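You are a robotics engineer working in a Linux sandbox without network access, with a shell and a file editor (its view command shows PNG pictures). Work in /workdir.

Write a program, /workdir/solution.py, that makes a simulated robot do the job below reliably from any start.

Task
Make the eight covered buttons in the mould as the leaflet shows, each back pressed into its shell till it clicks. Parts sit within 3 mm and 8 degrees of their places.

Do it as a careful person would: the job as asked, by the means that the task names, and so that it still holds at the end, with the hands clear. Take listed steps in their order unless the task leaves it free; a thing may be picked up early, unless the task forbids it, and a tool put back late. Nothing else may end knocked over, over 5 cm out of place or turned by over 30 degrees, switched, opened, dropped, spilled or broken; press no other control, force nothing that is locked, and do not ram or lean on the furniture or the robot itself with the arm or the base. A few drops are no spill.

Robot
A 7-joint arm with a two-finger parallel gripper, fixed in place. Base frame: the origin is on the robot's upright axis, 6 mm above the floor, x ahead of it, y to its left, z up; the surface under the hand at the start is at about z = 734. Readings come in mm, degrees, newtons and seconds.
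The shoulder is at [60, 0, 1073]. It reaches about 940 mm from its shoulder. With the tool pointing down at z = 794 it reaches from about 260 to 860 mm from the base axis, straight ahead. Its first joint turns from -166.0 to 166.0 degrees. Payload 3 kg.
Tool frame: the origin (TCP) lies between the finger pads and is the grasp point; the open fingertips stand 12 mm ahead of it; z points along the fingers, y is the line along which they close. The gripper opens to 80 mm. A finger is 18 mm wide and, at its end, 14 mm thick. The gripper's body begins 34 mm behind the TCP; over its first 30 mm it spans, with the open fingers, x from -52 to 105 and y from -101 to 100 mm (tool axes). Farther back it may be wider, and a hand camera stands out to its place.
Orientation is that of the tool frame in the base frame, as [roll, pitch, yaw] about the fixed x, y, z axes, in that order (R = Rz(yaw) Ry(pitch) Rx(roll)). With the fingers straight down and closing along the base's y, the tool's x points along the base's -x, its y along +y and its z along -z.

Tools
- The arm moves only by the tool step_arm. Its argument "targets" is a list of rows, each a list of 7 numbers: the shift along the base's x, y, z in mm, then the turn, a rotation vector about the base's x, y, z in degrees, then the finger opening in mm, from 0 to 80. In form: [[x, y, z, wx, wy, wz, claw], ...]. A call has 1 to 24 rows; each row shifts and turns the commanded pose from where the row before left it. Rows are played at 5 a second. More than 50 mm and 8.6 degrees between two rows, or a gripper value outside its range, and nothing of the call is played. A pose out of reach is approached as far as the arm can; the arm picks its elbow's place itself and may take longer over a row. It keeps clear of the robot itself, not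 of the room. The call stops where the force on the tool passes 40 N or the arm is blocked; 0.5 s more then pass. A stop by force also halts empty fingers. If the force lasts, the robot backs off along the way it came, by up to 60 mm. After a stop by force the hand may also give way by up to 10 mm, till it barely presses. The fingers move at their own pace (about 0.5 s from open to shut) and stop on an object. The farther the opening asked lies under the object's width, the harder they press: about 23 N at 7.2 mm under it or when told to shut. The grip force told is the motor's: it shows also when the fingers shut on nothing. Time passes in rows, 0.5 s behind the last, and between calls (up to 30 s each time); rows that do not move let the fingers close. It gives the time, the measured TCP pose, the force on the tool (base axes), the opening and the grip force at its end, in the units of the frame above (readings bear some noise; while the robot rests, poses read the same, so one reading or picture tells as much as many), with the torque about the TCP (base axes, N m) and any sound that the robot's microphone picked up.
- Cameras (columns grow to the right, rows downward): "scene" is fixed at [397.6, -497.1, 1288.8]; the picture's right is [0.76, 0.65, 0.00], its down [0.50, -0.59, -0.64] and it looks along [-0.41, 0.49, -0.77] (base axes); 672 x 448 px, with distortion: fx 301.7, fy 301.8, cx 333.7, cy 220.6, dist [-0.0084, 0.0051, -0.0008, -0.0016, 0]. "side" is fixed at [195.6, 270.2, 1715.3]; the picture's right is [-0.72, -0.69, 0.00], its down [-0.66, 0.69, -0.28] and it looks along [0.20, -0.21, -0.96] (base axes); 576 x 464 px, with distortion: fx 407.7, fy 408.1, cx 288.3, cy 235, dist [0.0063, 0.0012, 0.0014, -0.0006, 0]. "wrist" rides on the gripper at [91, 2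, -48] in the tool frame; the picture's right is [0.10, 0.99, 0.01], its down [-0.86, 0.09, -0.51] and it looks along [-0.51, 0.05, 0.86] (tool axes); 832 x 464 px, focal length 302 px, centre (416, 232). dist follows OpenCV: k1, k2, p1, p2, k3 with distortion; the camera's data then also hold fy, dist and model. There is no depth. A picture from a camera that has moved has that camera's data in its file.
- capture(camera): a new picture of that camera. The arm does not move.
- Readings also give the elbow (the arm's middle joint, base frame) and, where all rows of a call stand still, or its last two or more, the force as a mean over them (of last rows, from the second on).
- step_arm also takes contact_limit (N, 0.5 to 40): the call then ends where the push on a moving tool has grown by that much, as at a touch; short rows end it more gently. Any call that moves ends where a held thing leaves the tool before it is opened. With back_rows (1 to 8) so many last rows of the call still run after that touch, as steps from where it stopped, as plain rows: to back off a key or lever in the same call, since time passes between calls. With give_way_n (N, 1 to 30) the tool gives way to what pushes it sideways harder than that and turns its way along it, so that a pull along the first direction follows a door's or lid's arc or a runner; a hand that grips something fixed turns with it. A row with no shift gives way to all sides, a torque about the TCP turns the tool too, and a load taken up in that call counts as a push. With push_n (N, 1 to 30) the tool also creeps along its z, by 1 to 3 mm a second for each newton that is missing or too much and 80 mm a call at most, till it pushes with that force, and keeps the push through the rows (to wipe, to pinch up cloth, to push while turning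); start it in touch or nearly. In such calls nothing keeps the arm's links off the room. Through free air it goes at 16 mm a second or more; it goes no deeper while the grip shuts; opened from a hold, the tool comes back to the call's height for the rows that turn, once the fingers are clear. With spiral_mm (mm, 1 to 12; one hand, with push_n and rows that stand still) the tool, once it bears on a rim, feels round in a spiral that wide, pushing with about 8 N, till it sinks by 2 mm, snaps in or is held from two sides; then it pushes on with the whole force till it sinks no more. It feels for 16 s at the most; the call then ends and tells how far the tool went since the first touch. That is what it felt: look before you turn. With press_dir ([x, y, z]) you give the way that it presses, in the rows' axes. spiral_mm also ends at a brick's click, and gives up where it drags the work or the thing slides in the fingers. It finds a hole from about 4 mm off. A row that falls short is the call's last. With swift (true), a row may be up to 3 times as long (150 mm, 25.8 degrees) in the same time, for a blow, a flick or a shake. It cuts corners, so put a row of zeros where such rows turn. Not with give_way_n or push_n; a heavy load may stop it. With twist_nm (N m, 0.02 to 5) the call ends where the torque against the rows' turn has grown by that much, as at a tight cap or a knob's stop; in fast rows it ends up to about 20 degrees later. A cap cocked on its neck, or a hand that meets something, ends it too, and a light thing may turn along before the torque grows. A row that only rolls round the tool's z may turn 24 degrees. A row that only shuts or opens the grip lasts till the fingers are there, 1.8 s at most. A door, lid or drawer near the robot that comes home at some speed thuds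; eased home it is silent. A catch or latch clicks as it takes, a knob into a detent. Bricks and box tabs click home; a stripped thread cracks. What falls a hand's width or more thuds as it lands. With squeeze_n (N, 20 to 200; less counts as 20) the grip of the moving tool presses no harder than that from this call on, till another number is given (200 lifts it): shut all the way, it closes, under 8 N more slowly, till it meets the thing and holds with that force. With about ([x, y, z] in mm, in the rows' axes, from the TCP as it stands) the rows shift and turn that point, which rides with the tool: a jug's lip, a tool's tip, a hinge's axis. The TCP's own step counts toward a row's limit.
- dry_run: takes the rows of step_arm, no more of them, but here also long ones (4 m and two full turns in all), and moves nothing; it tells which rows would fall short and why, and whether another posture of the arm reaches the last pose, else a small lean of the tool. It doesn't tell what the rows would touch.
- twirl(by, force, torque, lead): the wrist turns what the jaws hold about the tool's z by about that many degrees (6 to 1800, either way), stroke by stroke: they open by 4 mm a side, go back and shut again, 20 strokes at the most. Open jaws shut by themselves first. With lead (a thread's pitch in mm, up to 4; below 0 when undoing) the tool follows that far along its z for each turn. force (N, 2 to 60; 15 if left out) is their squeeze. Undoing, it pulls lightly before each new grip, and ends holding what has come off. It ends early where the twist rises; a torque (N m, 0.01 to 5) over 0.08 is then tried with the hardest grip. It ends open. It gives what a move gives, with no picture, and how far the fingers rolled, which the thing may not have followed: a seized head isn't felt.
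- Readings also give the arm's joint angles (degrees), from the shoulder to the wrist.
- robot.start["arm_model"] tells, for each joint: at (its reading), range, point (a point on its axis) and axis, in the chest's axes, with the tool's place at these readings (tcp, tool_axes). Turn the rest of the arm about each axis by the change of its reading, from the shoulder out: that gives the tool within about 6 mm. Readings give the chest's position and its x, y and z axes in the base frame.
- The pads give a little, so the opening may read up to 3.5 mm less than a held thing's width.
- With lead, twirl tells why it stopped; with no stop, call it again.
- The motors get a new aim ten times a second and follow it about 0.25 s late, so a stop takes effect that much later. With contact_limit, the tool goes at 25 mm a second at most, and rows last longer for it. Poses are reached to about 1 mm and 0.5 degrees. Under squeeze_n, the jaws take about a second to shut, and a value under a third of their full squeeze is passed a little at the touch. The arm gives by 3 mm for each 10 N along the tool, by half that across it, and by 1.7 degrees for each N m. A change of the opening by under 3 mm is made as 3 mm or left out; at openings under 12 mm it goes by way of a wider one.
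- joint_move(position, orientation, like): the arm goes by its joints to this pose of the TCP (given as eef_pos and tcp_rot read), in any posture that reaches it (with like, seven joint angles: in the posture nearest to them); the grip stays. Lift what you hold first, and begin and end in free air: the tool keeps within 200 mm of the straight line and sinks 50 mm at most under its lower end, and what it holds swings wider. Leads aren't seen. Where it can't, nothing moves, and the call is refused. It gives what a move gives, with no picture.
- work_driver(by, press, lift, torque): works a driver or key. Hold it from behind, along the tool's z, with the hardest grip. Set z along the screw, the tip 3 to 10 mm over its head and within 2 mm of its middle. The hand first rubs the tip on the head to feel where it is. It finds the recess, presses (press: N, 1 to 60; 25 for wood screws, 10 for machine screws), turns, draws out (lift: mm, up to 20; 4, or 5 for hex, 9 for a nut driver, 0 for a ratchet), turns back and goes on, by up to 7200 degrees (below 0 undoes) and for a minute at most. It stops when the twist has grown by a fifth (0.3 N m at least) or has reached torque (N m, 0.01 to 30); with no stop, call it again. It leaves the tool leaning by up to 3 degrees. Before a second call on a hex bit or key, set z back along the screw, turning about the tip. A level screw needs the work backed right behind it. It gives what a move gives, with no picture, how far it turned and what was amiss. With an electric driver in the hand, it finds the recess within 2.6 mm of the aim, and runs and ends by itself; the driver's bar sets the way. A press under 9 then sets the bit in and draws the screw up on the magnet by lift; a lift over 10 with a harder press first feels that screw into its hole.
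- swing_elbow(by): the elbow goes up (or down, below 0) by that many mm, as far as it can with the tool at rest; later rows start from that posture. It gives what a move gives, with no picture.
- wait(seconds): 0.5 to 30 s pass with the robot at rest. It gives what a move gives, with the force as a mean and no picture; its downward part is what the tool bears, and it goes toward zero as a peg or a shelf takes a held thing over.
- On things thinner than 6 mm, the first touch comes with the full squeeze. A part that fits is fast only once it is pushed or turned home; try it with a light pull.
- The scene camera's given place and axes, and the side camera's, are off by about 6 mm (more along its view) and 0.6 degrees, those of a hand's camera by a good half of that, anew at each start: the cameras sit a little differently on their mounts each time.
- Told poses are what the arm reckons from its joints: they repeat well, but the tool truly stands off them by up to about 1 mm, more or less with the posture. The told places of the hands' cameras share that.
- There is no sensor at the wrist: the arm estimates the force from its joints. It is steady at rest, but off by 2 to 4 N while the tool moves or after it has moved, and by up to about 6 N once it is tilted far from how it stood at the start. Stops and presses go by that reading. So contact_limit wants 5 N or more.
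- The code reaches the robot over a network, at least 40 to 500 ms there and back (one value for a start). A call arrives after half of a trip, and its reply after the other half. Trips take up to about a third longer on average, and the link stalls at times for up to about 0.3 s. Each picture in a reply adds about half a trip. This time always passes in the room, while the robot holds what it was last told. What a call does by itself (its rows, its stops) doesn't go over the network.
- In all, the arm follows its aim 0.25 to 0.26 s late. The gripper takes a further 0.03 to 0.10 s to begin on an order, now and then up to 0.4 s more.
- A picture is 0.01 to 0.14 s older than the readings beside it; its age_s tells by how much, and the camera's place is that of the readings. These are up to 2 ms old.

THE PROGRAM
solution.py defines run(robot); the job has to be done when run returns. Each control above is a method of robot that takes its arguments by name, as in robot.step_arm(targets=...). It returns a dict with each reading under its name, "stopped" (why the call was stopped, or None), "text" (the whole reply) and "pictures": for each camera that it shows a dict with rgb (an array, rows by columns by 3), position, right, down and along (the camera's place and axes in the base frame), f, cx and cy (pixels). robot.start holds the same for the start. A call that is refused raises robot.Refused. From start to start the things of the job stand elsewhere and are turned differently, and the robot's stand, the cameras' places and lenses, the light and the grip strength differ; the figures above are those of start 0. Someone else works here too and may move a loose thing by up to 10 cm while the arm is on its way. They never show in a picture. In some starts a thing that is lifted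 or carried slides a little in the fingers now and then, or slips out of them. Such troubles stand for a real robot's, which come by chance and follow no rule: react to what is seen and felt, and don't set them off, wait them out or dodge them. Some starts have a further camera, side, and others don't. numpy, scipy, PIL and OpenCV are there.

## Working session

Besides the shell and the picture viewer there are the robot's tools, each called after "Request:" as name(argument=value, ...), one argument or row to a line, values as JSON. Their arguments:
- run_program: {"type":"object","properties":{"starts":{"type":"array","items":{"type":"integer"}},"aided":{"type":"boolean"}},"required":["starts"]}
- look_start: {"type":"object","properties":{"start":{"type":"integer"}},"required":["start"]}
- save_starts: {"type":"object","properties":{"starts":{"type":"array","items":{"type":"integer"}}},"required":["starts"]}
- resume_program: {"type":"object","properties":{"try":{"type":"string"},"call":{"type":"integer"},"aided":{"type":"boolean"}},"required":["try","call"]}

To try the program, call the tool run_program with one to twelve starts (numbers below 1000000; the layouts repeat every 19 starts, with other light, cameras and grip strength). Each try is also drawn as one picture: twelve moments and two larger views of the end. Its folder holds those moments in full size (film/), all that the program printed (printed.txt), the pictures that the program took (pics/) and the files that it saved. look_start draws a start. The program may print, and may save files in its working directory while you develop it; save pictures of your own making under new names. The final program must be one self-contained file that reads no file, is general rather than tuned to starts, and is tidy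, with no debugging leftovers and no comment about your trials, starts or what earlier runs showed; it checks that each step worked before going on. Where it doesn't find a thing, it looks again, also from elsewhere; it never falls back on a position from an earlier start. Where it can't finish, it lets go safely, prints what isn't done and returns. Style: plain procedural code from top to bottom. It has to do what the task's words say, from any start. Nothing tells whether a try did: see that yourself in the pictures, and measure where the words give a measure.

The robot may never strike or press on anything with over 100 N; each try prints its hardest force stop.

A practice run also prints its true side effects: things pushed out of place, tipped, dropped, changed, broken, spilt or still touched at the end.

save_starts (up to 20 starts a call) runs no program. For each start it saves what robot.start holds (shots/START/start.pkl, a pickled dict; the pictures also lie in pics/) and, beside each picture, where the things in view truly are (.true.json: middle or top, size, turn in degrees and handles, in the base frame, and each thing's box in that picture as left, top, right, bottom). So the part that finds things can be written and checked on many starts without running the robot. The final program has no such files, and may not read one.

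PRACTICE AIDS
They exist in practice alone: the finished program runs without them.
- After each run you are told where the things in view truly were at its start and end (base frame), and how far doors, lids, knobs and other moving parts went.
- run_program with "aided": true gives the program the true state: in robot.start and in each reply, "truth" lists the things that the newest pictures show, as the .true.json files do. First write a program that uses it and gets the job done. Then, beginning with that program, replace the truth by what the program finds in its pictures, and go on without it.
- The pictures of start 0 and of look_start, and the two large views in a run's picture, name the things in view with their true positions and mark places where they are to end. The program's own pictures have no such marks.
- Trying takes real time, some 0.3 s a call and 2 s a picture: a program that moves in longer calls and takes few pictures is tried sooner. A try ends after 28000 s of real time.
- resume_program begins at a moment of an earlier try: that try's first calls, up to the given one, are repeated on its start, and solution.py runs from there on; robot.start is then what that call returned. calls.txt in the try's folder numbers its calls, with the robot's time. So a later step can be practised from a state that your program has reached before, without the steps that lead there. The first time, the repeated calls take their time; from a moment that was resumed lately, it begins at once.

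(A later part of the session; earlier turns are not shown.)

Request:
run_program(
  starts=[0],
  aided=true,
)

```text
start 0: the program ran to its end; ended at 47 s after 38 calls; force stops 0; side effects: none; picture: runs/002_start0/film.png
truly, at the start (base frame, mm): large button shell middle [343.0, 293.0, 740.0], turned -103.0 degrees; medium button shell middle [456.0, -250.0, 740.0], turned -79.0 degrees; large button shell middle [228.0, -297.0, 740.0], turned -133.0 degrees; small button shell middle [354.0, -274.0, 740.0], turned 131.0 degrees; medium button shell middle [568.0, 74.0, 740.0], turned 76.0 degrees; small button shell middle [536.0, -267.0, 740.0], turned 147.0 degrees; medium button shell middle [377.0, 240.0, 740.0], turned -74.0 degrees; large button shell middle [420.0, 169.0, 740.0], turned 65.0 degrees; large button back middle [538.0, 130.0, 741.0], turned -30.0 degrees; medium button back middle [307.0, 181.0, 741.0], turned 59.0 degrees; large button back middle [309.0, -224.0, 741.0], turned -41.0 degrees; small button back middle [528.0, 220.0, 741.0], turned 168.0 degrees; medium button back middle [444.0, -304.0, 741.0], turned -35.0 degrees; small button back middle [483.0, 134.0, 741.0], turned 12.0 degrees; medium button back middle [310.0, -131.0, 741.0], turned 88.0 degrees; large button back middle [542.0, -175.0, 741.0], turned -162.0 degrees
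truly, at the end (base frame, mm): large button shell middle [343.0, 293.0, 740.0], turned -103.0 degrees; medium button shell middle [456.0, -250.0, 740.0], turned -79.0 degrees; large button shell middle [228.0, -297.0, 740.0], turned -133.0 degrees; small button shell middle [354.0, -274.0, 740.0], turned 131.0 degrees; medium button shell middle [568.0, 74.0, 740.0], turned 76.0 degrees; small button shell middle [536.0, -267.0, 740.0], turned 147.0 degrees; medium button shell middle [377.0, 240.0, 740.0], turned -74.0 degrees; large button shell middle [420.0, 169.0, 740.0], turned 65.0 degrees; large button back middle [538.0, 130.0, 741.0], turned -30.0 degrees; medium button back middle [307.0, 181.0, 741.0], turned 59.0 degrees; large button back middle [309.0, -224.0, 741.0], turned -41.0 degrees; small button back middle [528.0, 220.0, 741.0], turned 168.0 degrees; medium button back middle [444.0, -304.0, 741.0], turned -35.0 degrees; small button back middle [483.0, 134.0, 741.0], turned 12.0 degrees; medium button back middle [310.0, -131.0, 741.0], turned 88.0 degrees; large button back middle [542.0, -175.0, 741.0], turned -162.0 degrees
, 0.5, -1.1] ft_torque=[0.02, -0.01, 0.1] opening=80.0 finger_force=0.0 stopped=None []
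move [480 -40 830] -> time=18.3 eef_pos=[480.2, -39.5, 830.8] tcp_rot=[-179.9, -0.2, 180.0] wrist_force=[-1.1, 0.9, -1.5] ft_torque=[-0.18, -0.02, 0.11] opening=80.0 finger_force=0.0 stopped=None []
move [ 340 -224  830] -> time=20.9 eef_pos=[340.1, -224.6, 829.9] tcp_rot=[179.8, 0.1, -179.8] wrist_force=[-1.3, 0.7, -2.1] ft_torque=[-0.15, -0.13, 0.11] opening=80.0 finger_force=0.1 stopped=None []
move [ 340 -224  770] -> time=22.0 eef_pos=[340.3, -224.2, 769.5] tcp_rot=[179.9, -0.1, 179.8] wrist_force=[-1.5, -1.5, -1.3] ft_torque=[0.07, -0.18, -0.07] opening=80.0 finger_force=0.1 stopped=None []
move [ 309 -224  770] -> time=23.2 eef_pos=[308.9, -223.3, 770.3] tcp_rot=[-180.0, 0.0, 179.9] wrist_force=[-1.5, 0.7, -2.4] ft_torque=[-0.43, -0.17, 0.0] opening=80.0 finger_force=0.1 stopped=None []
move [ 309 -224  765] -> time=25.7 eef_pos=[308.9, -224.6, 765.3] tcp_rot=[-179.9, -0.1, -130.6] wrist_force=[-1.3, 1.2, -1.5] ft_torque=[-0.13, -0.01, -0.02] opening=80.0 finger_force=0.1 stopped=None []
move [ 309 -224  765] -> time=29.2 eef_pos=[309.0, -224.8, 765.0] tcp_rot=[179.9, 0.3, 138.8] wrist_force=[-1.0, 0.0, -0.6] ft_torque=[-0.17, -0.09, -0.01] opening=80.0 finger_force=0.1 stopped=None []
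move [ 309 -224  850] -> time=31.5 eef_pos=[309.0, -224.0, 850.1] tcp_rot=[-179.9, -0.1, 180.0] wrist_force=[-2.0, 1.1, -0.9] ft_torque=[-0.18, -0.3, -0.12] opening=80.0 finger_force=0.1 stopped=None []
move [440 169 850] -> time=34.2 eef_pos=[439.0, 169.9, 850.2] tcp_rot=[-179.8, -0.1, 179.9] wrist_force=[-1.4, -0.1, -0.4] ft_torque=[0.1, -0.08, -0.04] opening=80.0 finger_force=0.0 stopped=None []
move [440 169 765] -> time=35.3 eef_pos=[440.6, 168.2, 765.0] tcp_rot=[-180.0, -0.1, 179.9] wrist_force=[-0.6, 0.5, -0.6] ft_torque=[-0.44, 0.0, 0.01] opening=80.0 finger_force=0.1 stopped=None []
move [420 169 765] -> time=37.4 eef_pos=[420.0, 168.8, 765.1] tcp_rot=[179.7, 0.2, -179.8] wrist_force=[-1.6, 0.7, -0.1] ft_torque=[-0.12, 0.09, 0.08] opening=0.0 finger_force=17.8 stopped=None []
move [ 400 -330 1100] -> time=42.1 eef_pos=[401.0, -329.4, 1099.7] tcp_rot=[-179.6, 0.1, -120.2] wrist_force=[-0.8, 1.3, 0.4] ft_torque=[-0.07, 0.11, -0.3] opening=30.0 finger_force=0.0 stopped=None []
move [ 400 -330 1100] -> time=46.8 eef_pos=[399.6, -330.7, 1099.4] tcp_rot=[179.8, -0.1, 150.4] wrist_force=[-1.4, 0.5, -0.2] ft_torque=[-0.1, -0.11, 0.01] opening=30.0 finger_force=0.0 stopped=None []
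```

```bash
cd /workdir; ls runs/002_start0 runs/002_start0/*/; head -60 runs/002_start0/printed.txt; head runs/002_start0/calls.txt; python -c "
import cv2,numpy as np,pickle
def L(n): return pickle.load(open(f'runs/002_start0/{n}.pkl','rb'))['pictures']['wrist']['rgb'][:,:,::-1]
ims=[cv2.rotate(L(n),cv2.ROTATE_180) for n in ['c0','c2','b2','b0','a','c1']]
cv2.imwrite('pics/t.png',np.vstack([np.hstack(ims[k:k+2]) for k in (0,2,4)]))
ims=[L(n) for n in ['d','e','f','g','h','i','j','k']]
cv2.imwrite('pics/u.png',np.vstack([np.hstack(ims[k:k+2]) for k in (0,2,4,6)]))
"
```

```text
runs/002_start0:
a.pkl
b0.pkl
b1.pkl
b2.pkl
c0.pkl
c1.pkl
c2.pkl
calls.txt
d.pkl
e.pkl
f.pkl
film
film.png
g.pkl
h.pkl
i.pkl
j.pkl
k.pkl
l.pkl
l2.pkl
m.pkl
pics
printed.txt
solution.py

runs/002_start0/film/:
00_0s.png
01_5s.png
02_11s.png
03_17s.png
04_22s.png
05_29s.png
06_29s.png
07_34s.png
08_42s.png
09_42s.png
10_47s.png
11_47s.png

runs/002_start0/pics/:
000_scene.json
000_scene.png
000_side.json
000_side.png
000_wrist.json
000_wrist.png
002_wrist.json
002_wrist.png
004_wrist.json
004_wrist.png
007_wrist.json
007_wrist.png
009_wrist.json
009_wrist.png
012_wrist.json
012_wrist.png
014_wrist.json
014_wrist.png
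016_wrist.json
016_wrist.png
019_wrist.json
019_wrist.png
021_wrist.json
021_wrist.png
025_wrist.json
025_wrist.png
027_wrist.json
027_wrist.png
029_wrist.json
029_wrist.png
032_wrist.json
032_wrist.png
037_wrist.json
037_wrist.png
039_wrist.json
039_wrist.png
042_scene.json
042_scene.png
043_wrist.json
043_wrist.png
045_scene.json
045_scene.png
move [ 560  -30 1010] -> time=2.1 eef_pos=[560.1, -29.2, 1009.9] tcp_rot=[179.8, 14.6, 179.8] wrist_force=[-2.8, 0.1, 0.2] ft_torque=[-0.23, -0.15, 0.06] opening=80.0 finger_force=0.0 stopped=None []
time: 2.1
eef_pos: [560.1, -29.2, 1009.9]
tcp_rot: [179.8, 14.6, 179.8]
wrist_force: [-2.8, 0.1, 0.2]
ft_torque: [-0.23, -0.15, 0.06]
opening: 80.0
finger_force: 0.0
joint angles: [-16.9, -9.3, 13.6, 143.5, 6.1, 31.1, -7.8]
elbow: [92.0, 10.1, 1397.8]
joints allow a turn about the tool's z of: [130.0, -210.0]
chest position: [-0.1, -0.1, 1072.9]
chest axes: [[1.0, 0.0, 0.0], [0.0, 1.0, 0.0], [0.0, 0.0, 1.0]]
dict_keys(['stopped', 'text', 'time', 'eef_pos', 'tcp_rot', 'wrist_force', 'ft_torque', 'opening', 'finger_force', 'joint angles', 'elbow', "joints allow a turn about the tool's z of", 'chest position', 'chest axes', 'truth', 'pictures'])
taken
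dict_keys(['stopped', 'text', 'taken', 'truth', 'pictures'])
move [ 680 -130  900] -> time=4.9 eef_pos=[680.6, -130.4, 901.1] tcp_rot=[-179.9, 0.5, -179.9] wrist_force=[-0.4, -0.7, -1.0] ft_torque=[-0.13, 0.29, -0.07] opening=80.0 finger_force=0.0 stopped=None []
move [680 -30 900] -> time=6.7 eef_pos=[679.1, -29.3, 900.1] tcp_rot=[180.0, -0.2, -180.0] wrist_force=[-0.9, 2.0, -0.9] ft_torque=[-0.42, -0.01, 0.07] opening=80.0 finger_force=0.0 stopped=None []
move [680  80 900] -> time=9.2 eef_pos=[680.5, 79.0, 899.1] tcp_rot=[180.0, -0.2, 179.9] wrist_force=[-1.5, -0.4, -1.4] ft_torque=[-0.14, -0.06, 0.07] opening=80.0 finger_force=0.1 stopped=None []
move [730  80 980] -> time=10.9 eef_pos=[729.7, 79.3, 980.6] tcp_rot=[-179.8, 10.2, -180.0] wrist_force=[-2.5, -0.4, -1.8] ft_torque=[-0.15, -0.27, -0.15] opening=80.0 finger_force=0.0 stopped=None []
move [730 -30 980] -> time=12.6 eef_pos=[730.5, -29.9, 979.2] tcp_rot=[179.7, 10.0, -179.8] wrist_force=[-0.8, 1.7, -1.1] ft_torque=[-0.44, 0.1, -0.1] opening=80.0 finger_force=0.0 stopped=None []
move [ 730 -130  980] -> time=14.2 eef_pos=[729.3, -129.9, 980.1] tcp_rot=[-179.9, 10.3, 179.9] wrist_force=[-1.3, 1.9, -0.9] ft_torque=[-0.26, 0.02, -0.06] opening=80.0 finger_force=0.1 stopped=None []
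move [480 -40 950] -> time=16.6 eef_pos=[479.9, -40.0, 949.9] tcp_rot=[-179.9, -0.1, 180.0] wrist_force=[-1.2, 0.5, -1.1] ft_torque=[0.02, -0.01, 0.1] opening=80.0 finger_force=0.0 stopped=None []
move [480 -40 830] -> time=18.3 eef_pos=[480.2, -39.5, 830.8] tcp_rot=[-179.9, -0.2, 180.0] wrist_force=[-1.1, 0.9, -1.5] ft_torque=[-0.18, -0.02, 0.11] opening=80.0 finger_force=0.0 stopped=None []
move [ 340 -224  830] -> time=20.9 eef_pos=[340.1, -224.6, 829.9] tcp_rot=[179.8, 0.1, -179.8] wrist_force=[-1.3, 0.7, -2.1] ft_torque=[-0.15, -0.13, 0.11] opening=80.0 finger_force=0.1 stopped=None []
move [ 340 -224  770] -> time=22.0 eef_pos=[340.3, -224.2, 769.5] tcp_rot=[179.9, -0.1, 179.8] wrist_force=[-1.5, -1.5, -1.3] ft_torque=[0.07, -0.18, -0.07] opening=80.0 finger_force=0.1 stopped=None []
move [ 309 -224  770] -> time=23.2 eef_pos=[308.9, -223.3, 770.3] tcp_rot=[-180.0, 0.0, 179.9] wrist_force=[-1.5, 0.7, -2.4] ft_torque=[-0.43, -0.17, 0.0] opening=80.0 finger_force=0.1 stopped=None []
move [ 309 -224  765] -> time=25.7 eef_pos=[308.9, -224.6, 765.3] tcp_rot=[-179.9, -0.1, -130.6] wrist_force=[-1.3, 1.2, -1.5] ft_torque=[-0.13, -0.01, -0.02] opening=80.0 finger_force=0.1 stopped=None []
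move [ 309 -224  765] -> time=29.2 eef_pos=[309.0, -224.8, 765.0] tcp_rot=[179.9, 0.3, 138.8] wrist_force=[-1.0, 0.0, -0.6] ft_torque=[-0.17, -0.09, -0.01] opening=80.0 finger_force=0.1 stopped=None []
move [ 309 -224  850] -> time=31.5 eef_pos=[309.0, -224.0, 850.1] tcp_rot=[-179.9, -0.1, 180.0] wrist_force=[-2.0, 1.1, -0.9] ft_torque=[-0.18, -0.3, -0.12] opening=80.0 finger_force=0.1 stopped=None []
move [440 169 850] -> time=34.2 eef_pos=[439.0, 169.9, 850.2] tcp_rot=[-179.8, -0.1, 179.9] wrist_force=[-1.4, -0.1, -0.4] ft_torque=[0.1, -0.08, -0.04] opening=80.0 finger_force=0.0 stopped=None []
move [440 169 765] -> time=35.3 eef_pos=[440.6, 168.2, 765.0] tcp_rot=[-180.0, -0.1, 179.9] wrist_force=[-0.6, 0.5, -0.6] ft_torque=[-0.44, 0.0, 0.01] opening=80.0 finger_force=0.1 stopped=None []
move [420 169 765] -> time=37.4 eef_pos=[420.0, 168.8, 765.1] tcp_rot=[179.7, 0.2, -179.8] wrist_force=[-1.6, 0.7, -0.1] ft_torque=[-0.12, 0.09, 0.08] opening=0.0 finger_force=17.8 stopped=None []
move [ 400 -330 1100] -> time=42.1 eef_pos=[401.0, -329.4, 1099.7] tcp_rot=[-179.6, 0.1, -120.2] wrist_force=[-0.8, 1.3, 0.4] ft_torque=[-0.07, 0.11, -0.3] opening=30.0 finger_force=0.0 stopped=None []
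move [ 400 -330 1100] -> time=46.8 eef_pos=[399.6, -330.7, 1099.4] tcp_rot=[179.8, -0.1, 150.4] wrist_force=[-1.4, 0.5, -0.2] ft_torque=[-0.1, -0.11, 0.01] opening=30.0 finger_force=0.0 stopped=None []
1 2.1 s step_arm
2 2.3 s capture
3 4.9 s step_arm
4 5.2 s capture
5 6.7 s step_arm
6 7.0 s capture
7 9.2 s step_arm
8 9.4 s capture
9 10.9 s step_arm
10 11.1 s capture
```

View /workdir/pics/t.png

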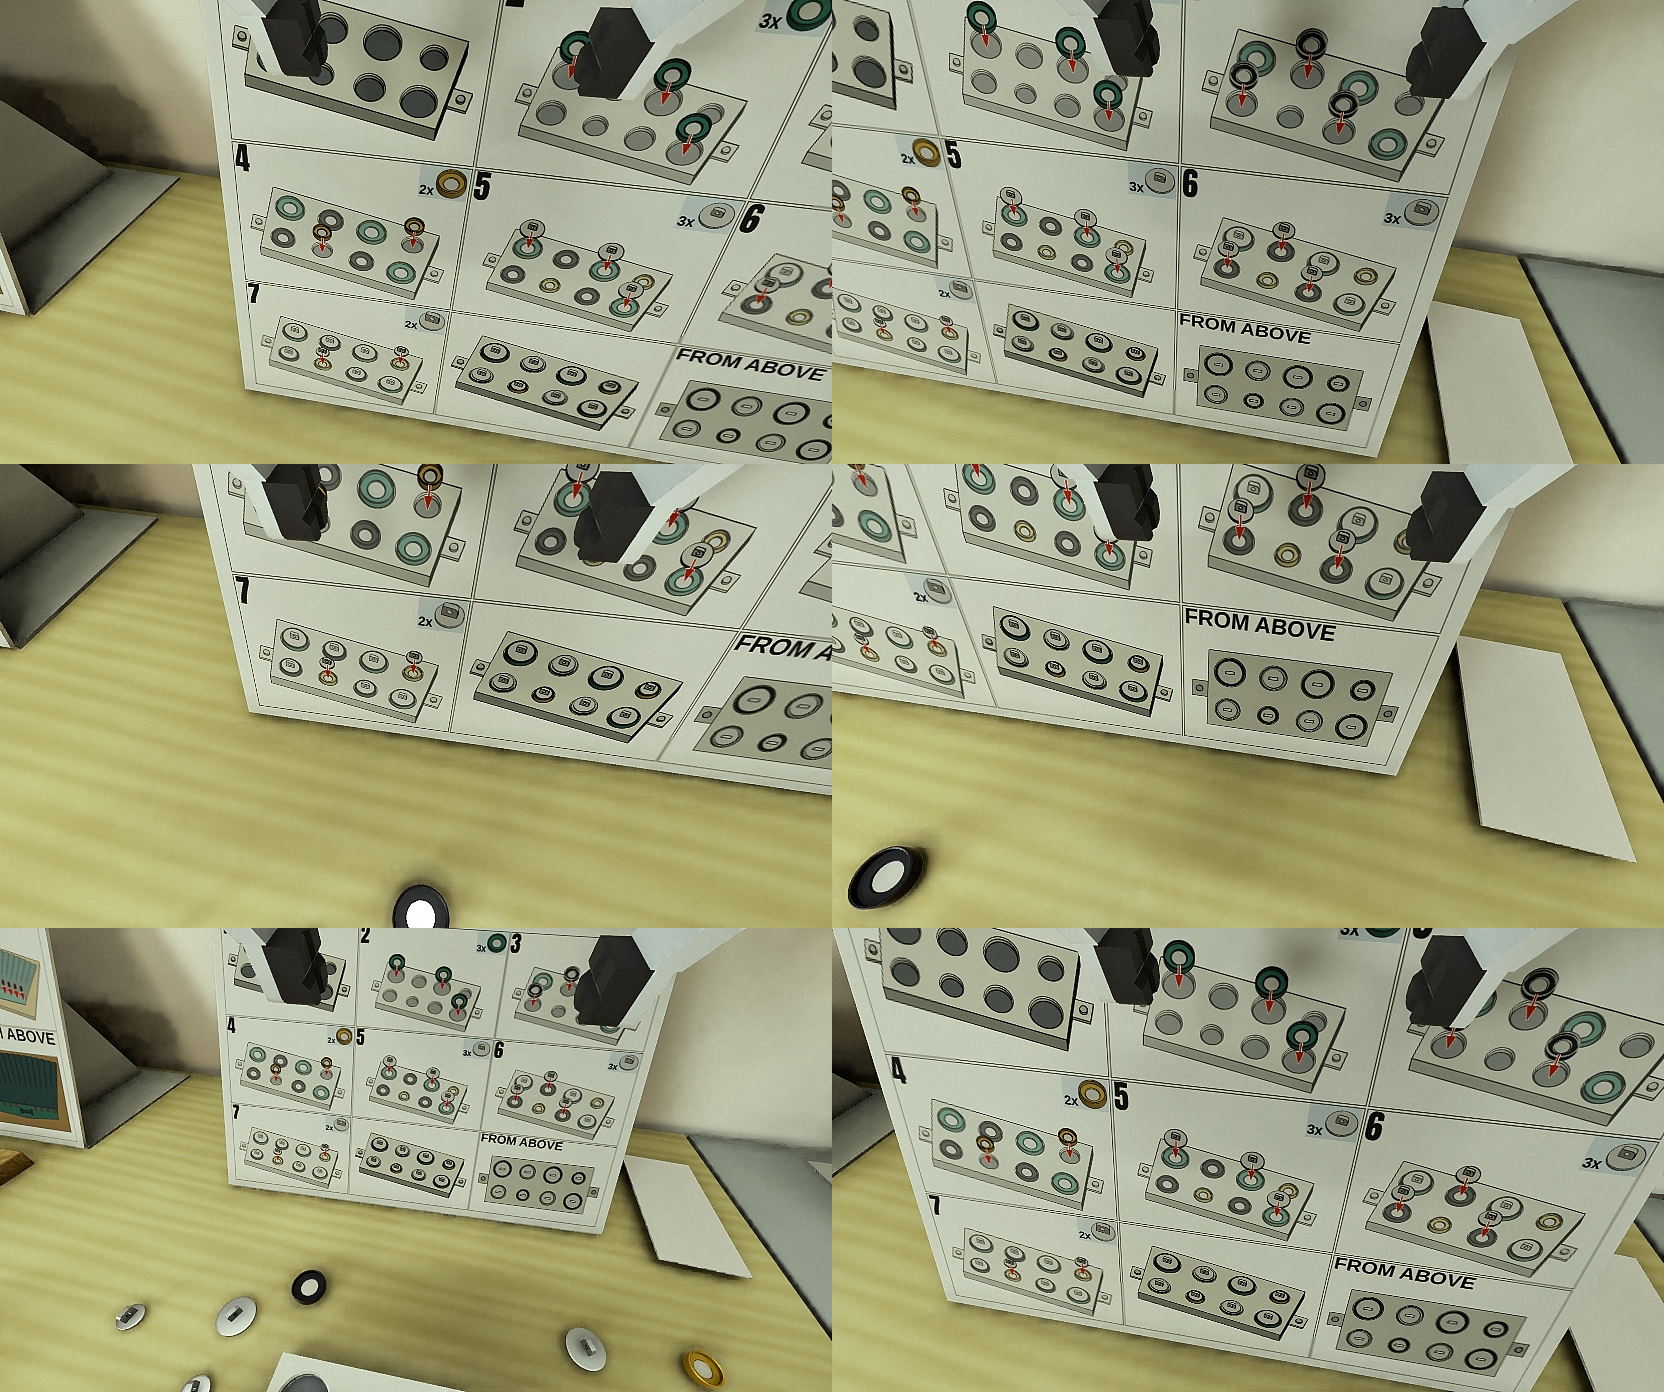

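View /workdir/pics/u.png

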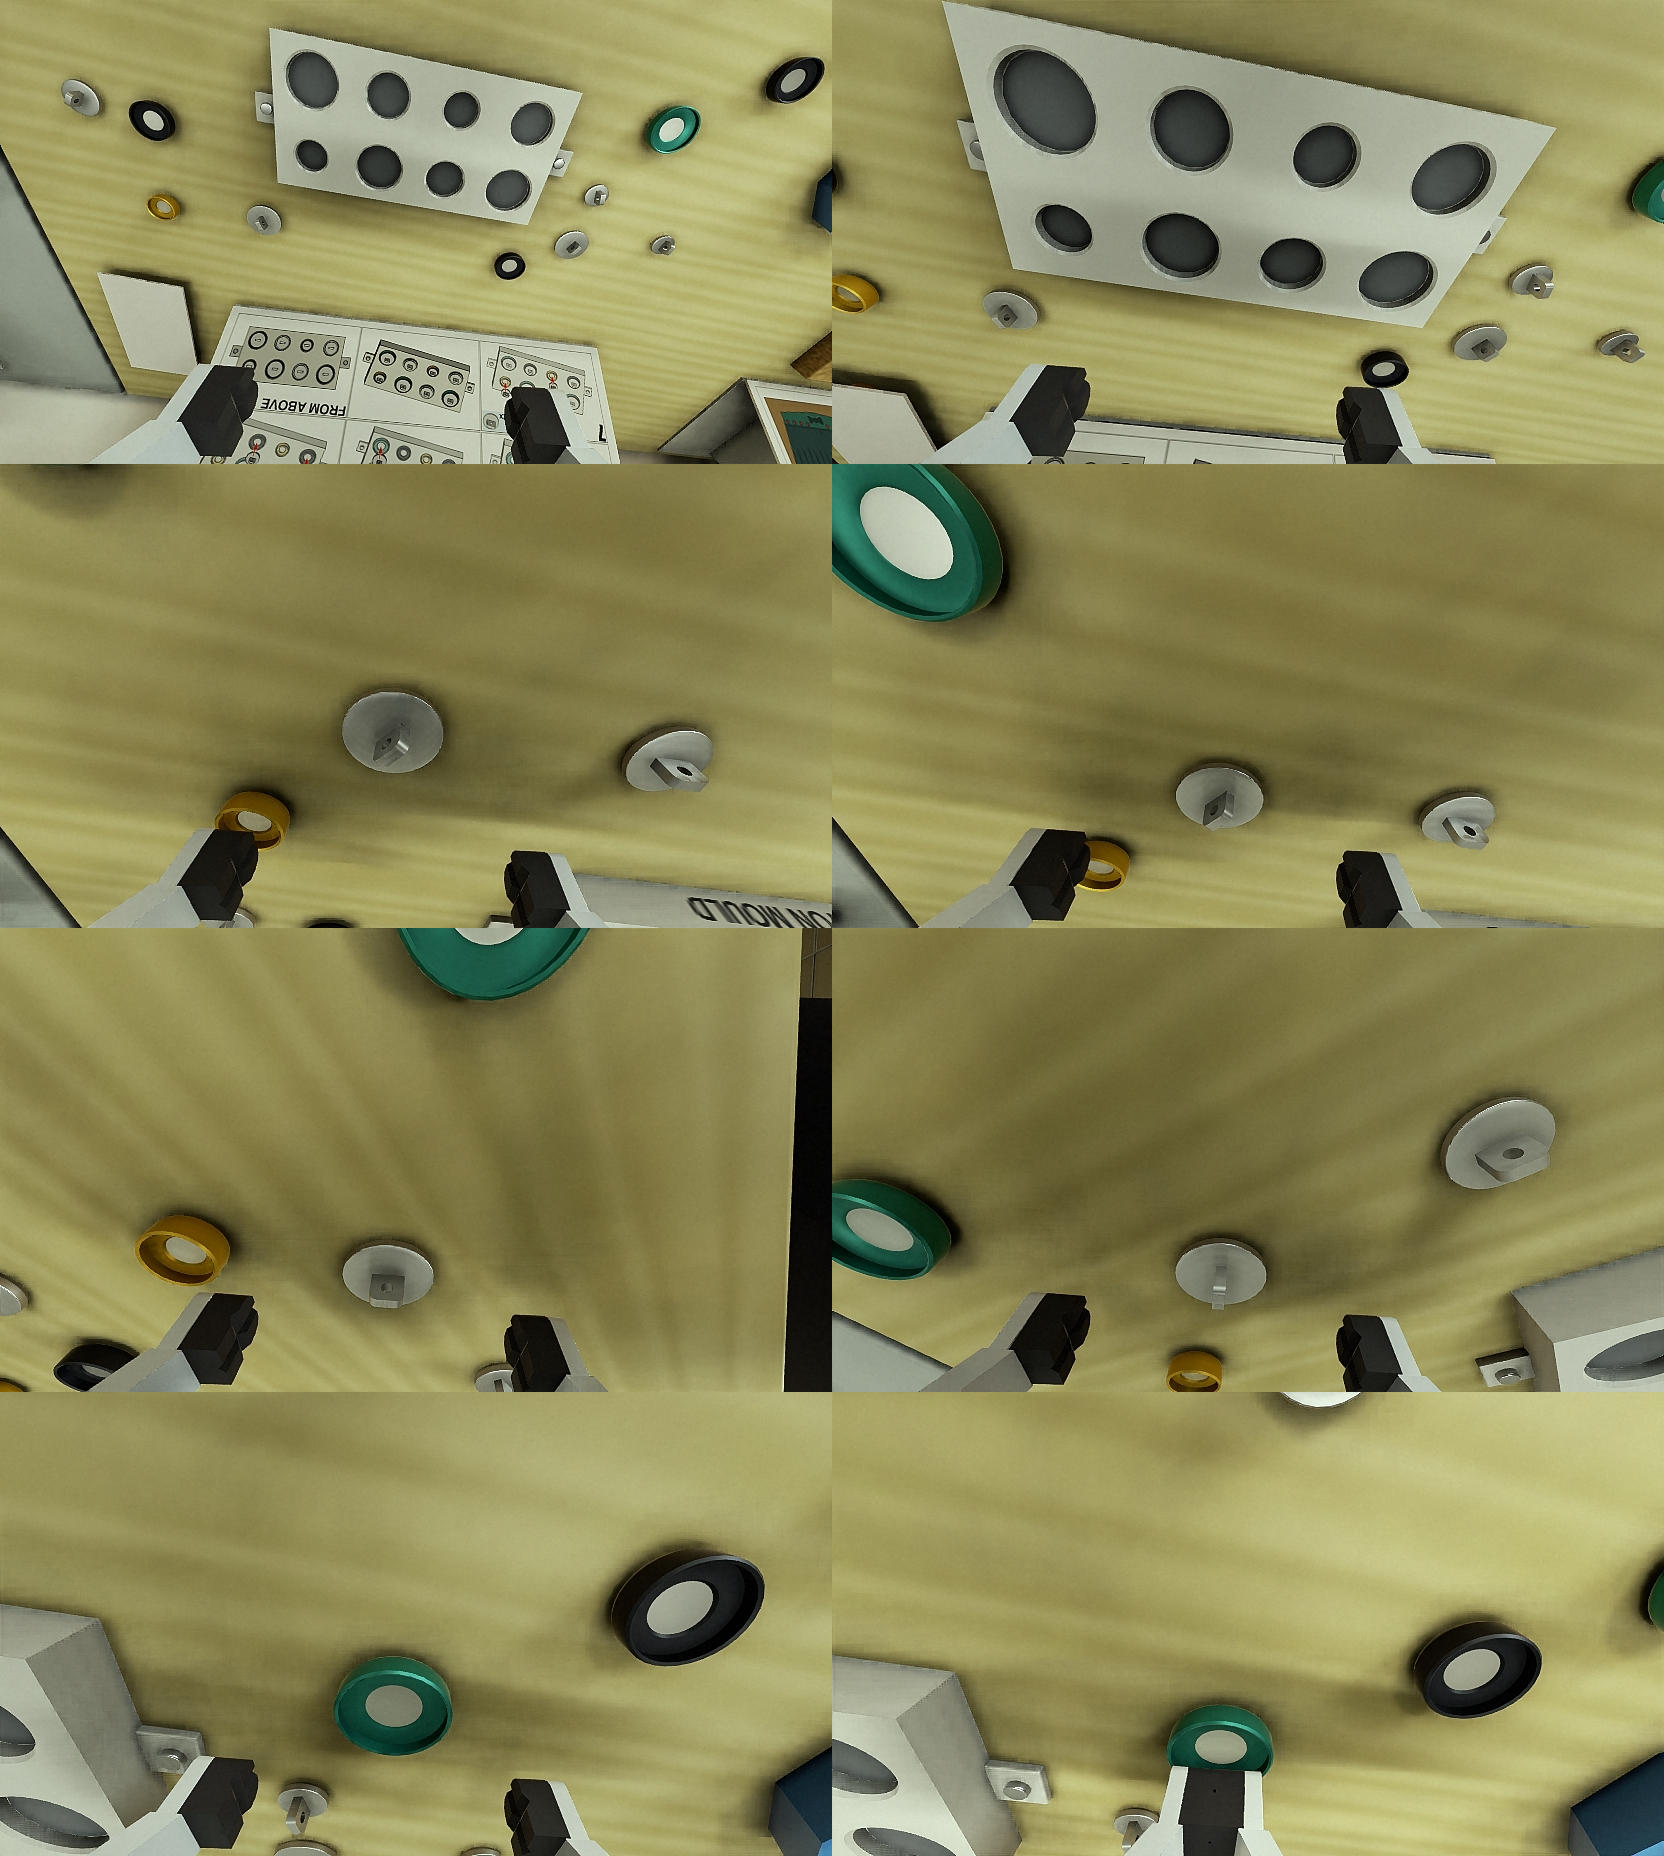

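View /workdir/runs/002_start0/film.png

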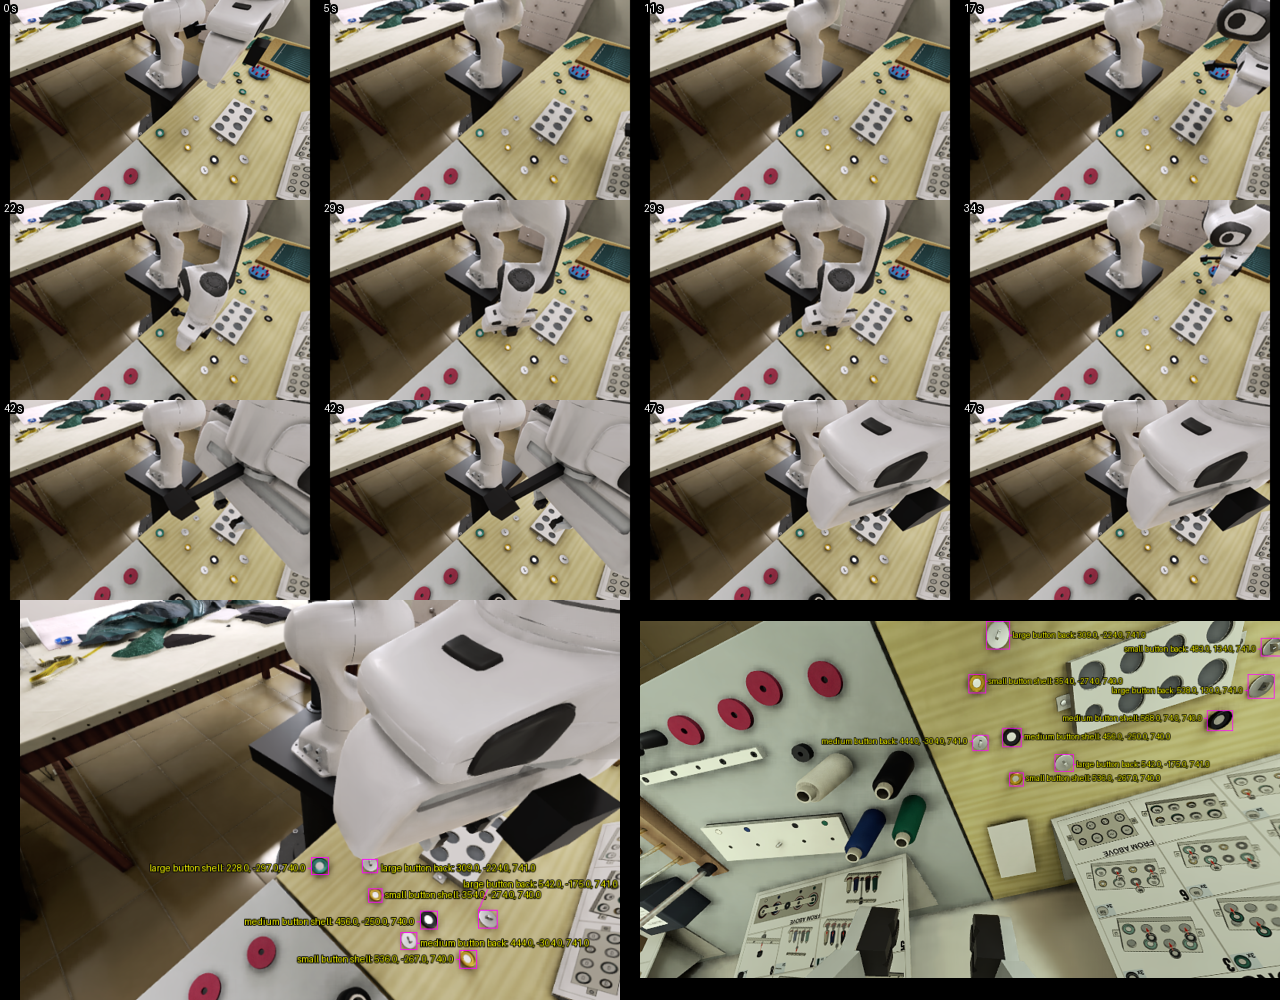

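```bash
cd /workdir; python -c "
import cv2,numpy as np,pickle
def L(n): return pickle.load(open(f'runs/002_start0/{n}.pkl','rb'))['pictures']['wrist']['rgb'][:,:,::-1]
def Z(n,x,y,w=140,h=120): return cv2.resize(L(n)[y:y+h,x:x+w],None,fx=4,fy=4,interpolation=cv2.INTER_CUBIC)
ims=[Z('h',320,290),Z('i',320,290),Z('i',600,160),Z('j',325,255),Z('j',620,155),Z('h',115,265),Z('h',150,344),Z('h',480,344),Z('k',320,344)]
cv2.imwrite('pics/u.png',np.vstack([np.hstack(ims[k:k+3]) for k in (0,3,6)]))
print(pickle.load(open(f'runs/002_start0/h.pkl','rb'))['pictures']['wrist'] | {'rgb':0})
"
```

```text
{'position': array([ 246.5, -292. ,  812.4]), 'right': array([-0.8193,  0.5734, -0.0061]), 'down': array([0.4918, 0.7082, 0.5066]), 'along': array([ 0.2948,  0.4121, -0.8622]), 'f': 301.7, 'cx': 416.0, 'cy': 232.0, 'age_s': 0.104, 'rgb': 0}
```

View /workdir/pics/u.png

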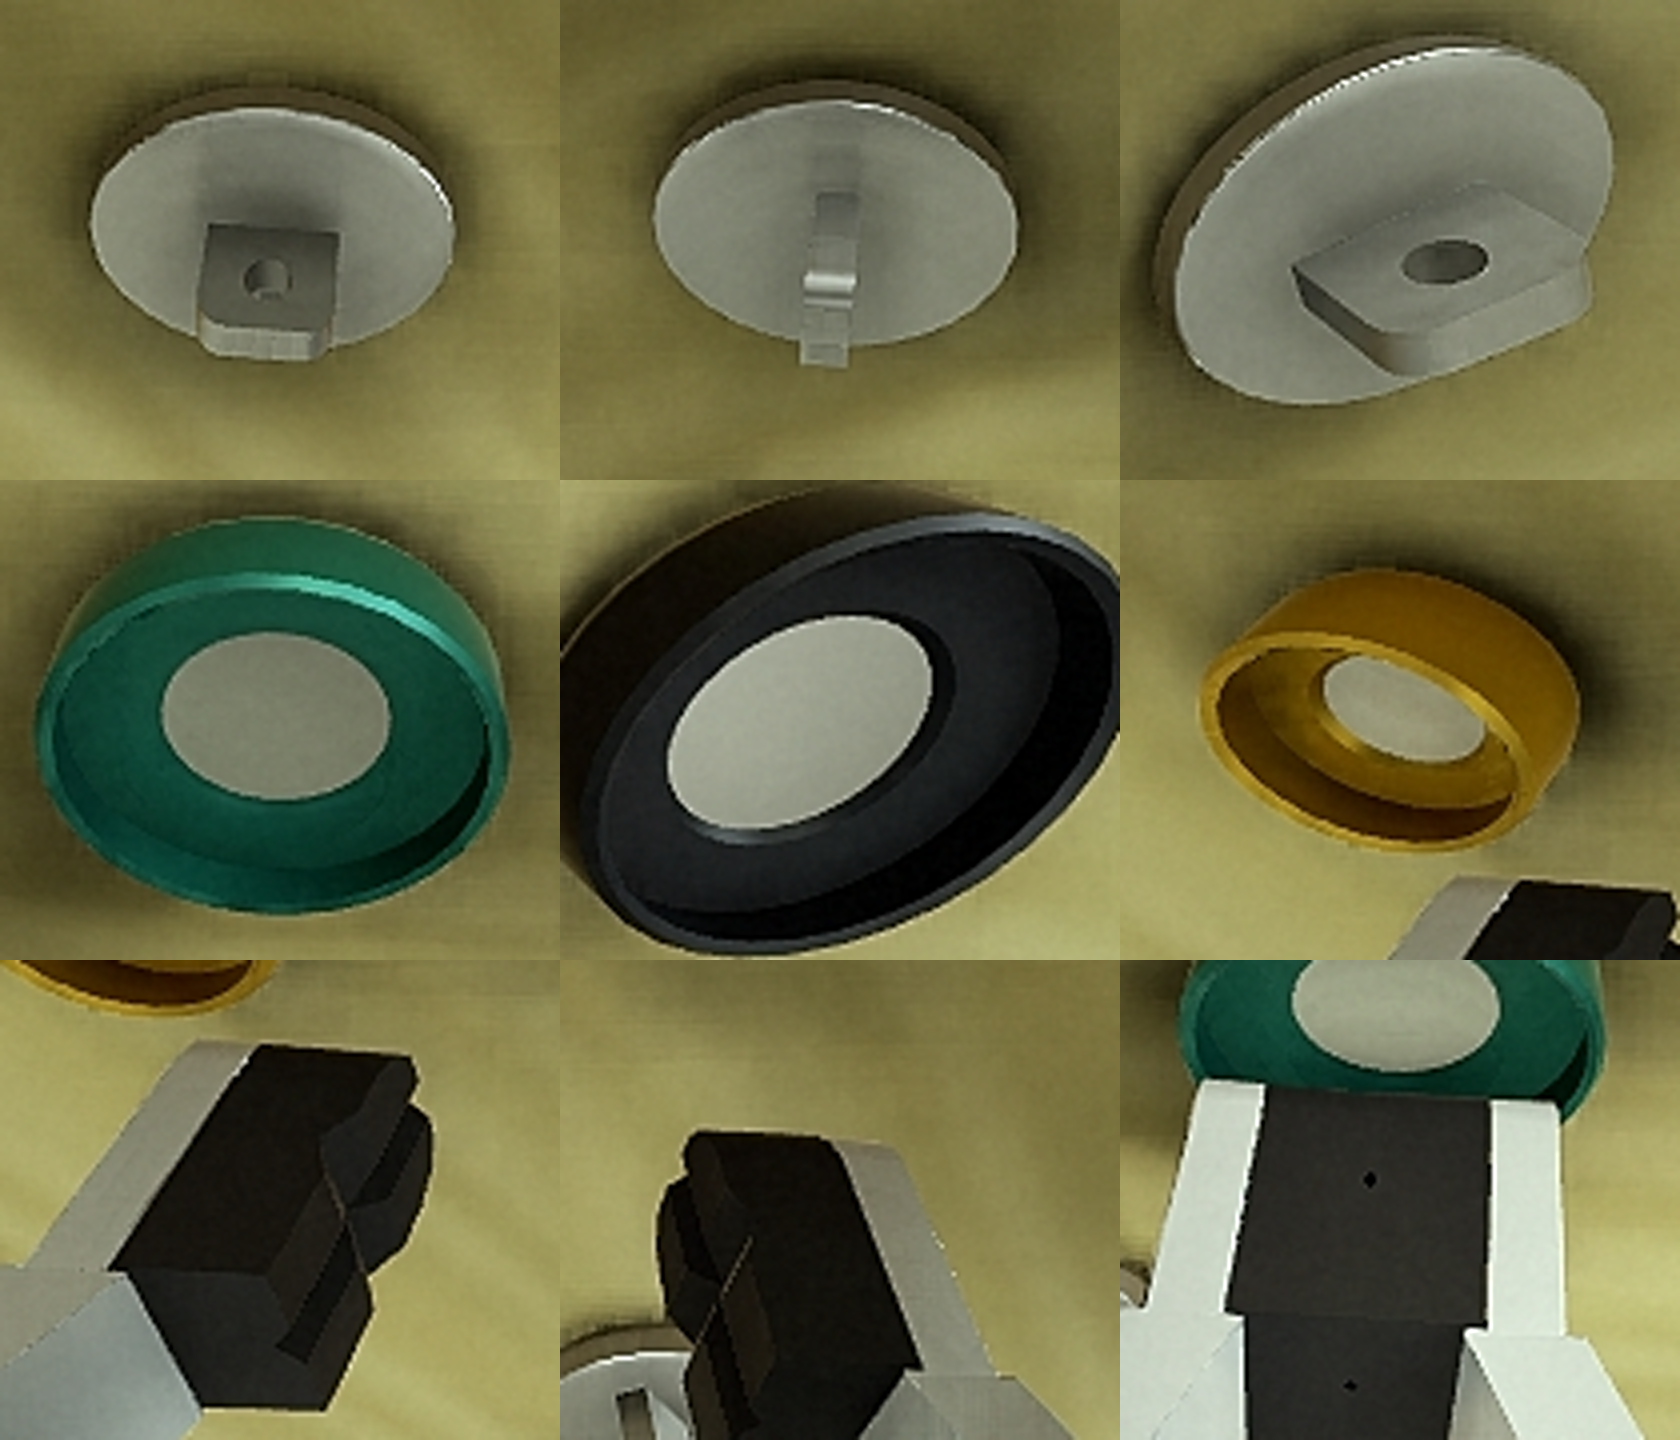

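Request:
save_starts(
  starts=[19,20,21,22,38,39],
)

```text
shots/19: start.pkl, pics/000_scene.true.json, pics/000_wrist.true.json, pics/000_side.true.json
shots/20: start.pkl, pics/000_scene.true.json, pics/000_wrist.true.json, pics/000_side.true.json
shots/21: start.pkl, pics/000_scene.true.json, pics/000_wrist.true.json, pics/000_side.true.json
shots/22: start.pkl, pics/000_scene.true.json, pics/000_wrist.true.json, pics/000_side.true.json
shots/38: start.pkl, pics/000_scene.true.json, pics/000_wrist.true.json, pics/000_side.true.json
shots/39: start.pkl, pics/000_scene.true.json, pics/000_wrist.true.json, pics/000_side.true.json
```

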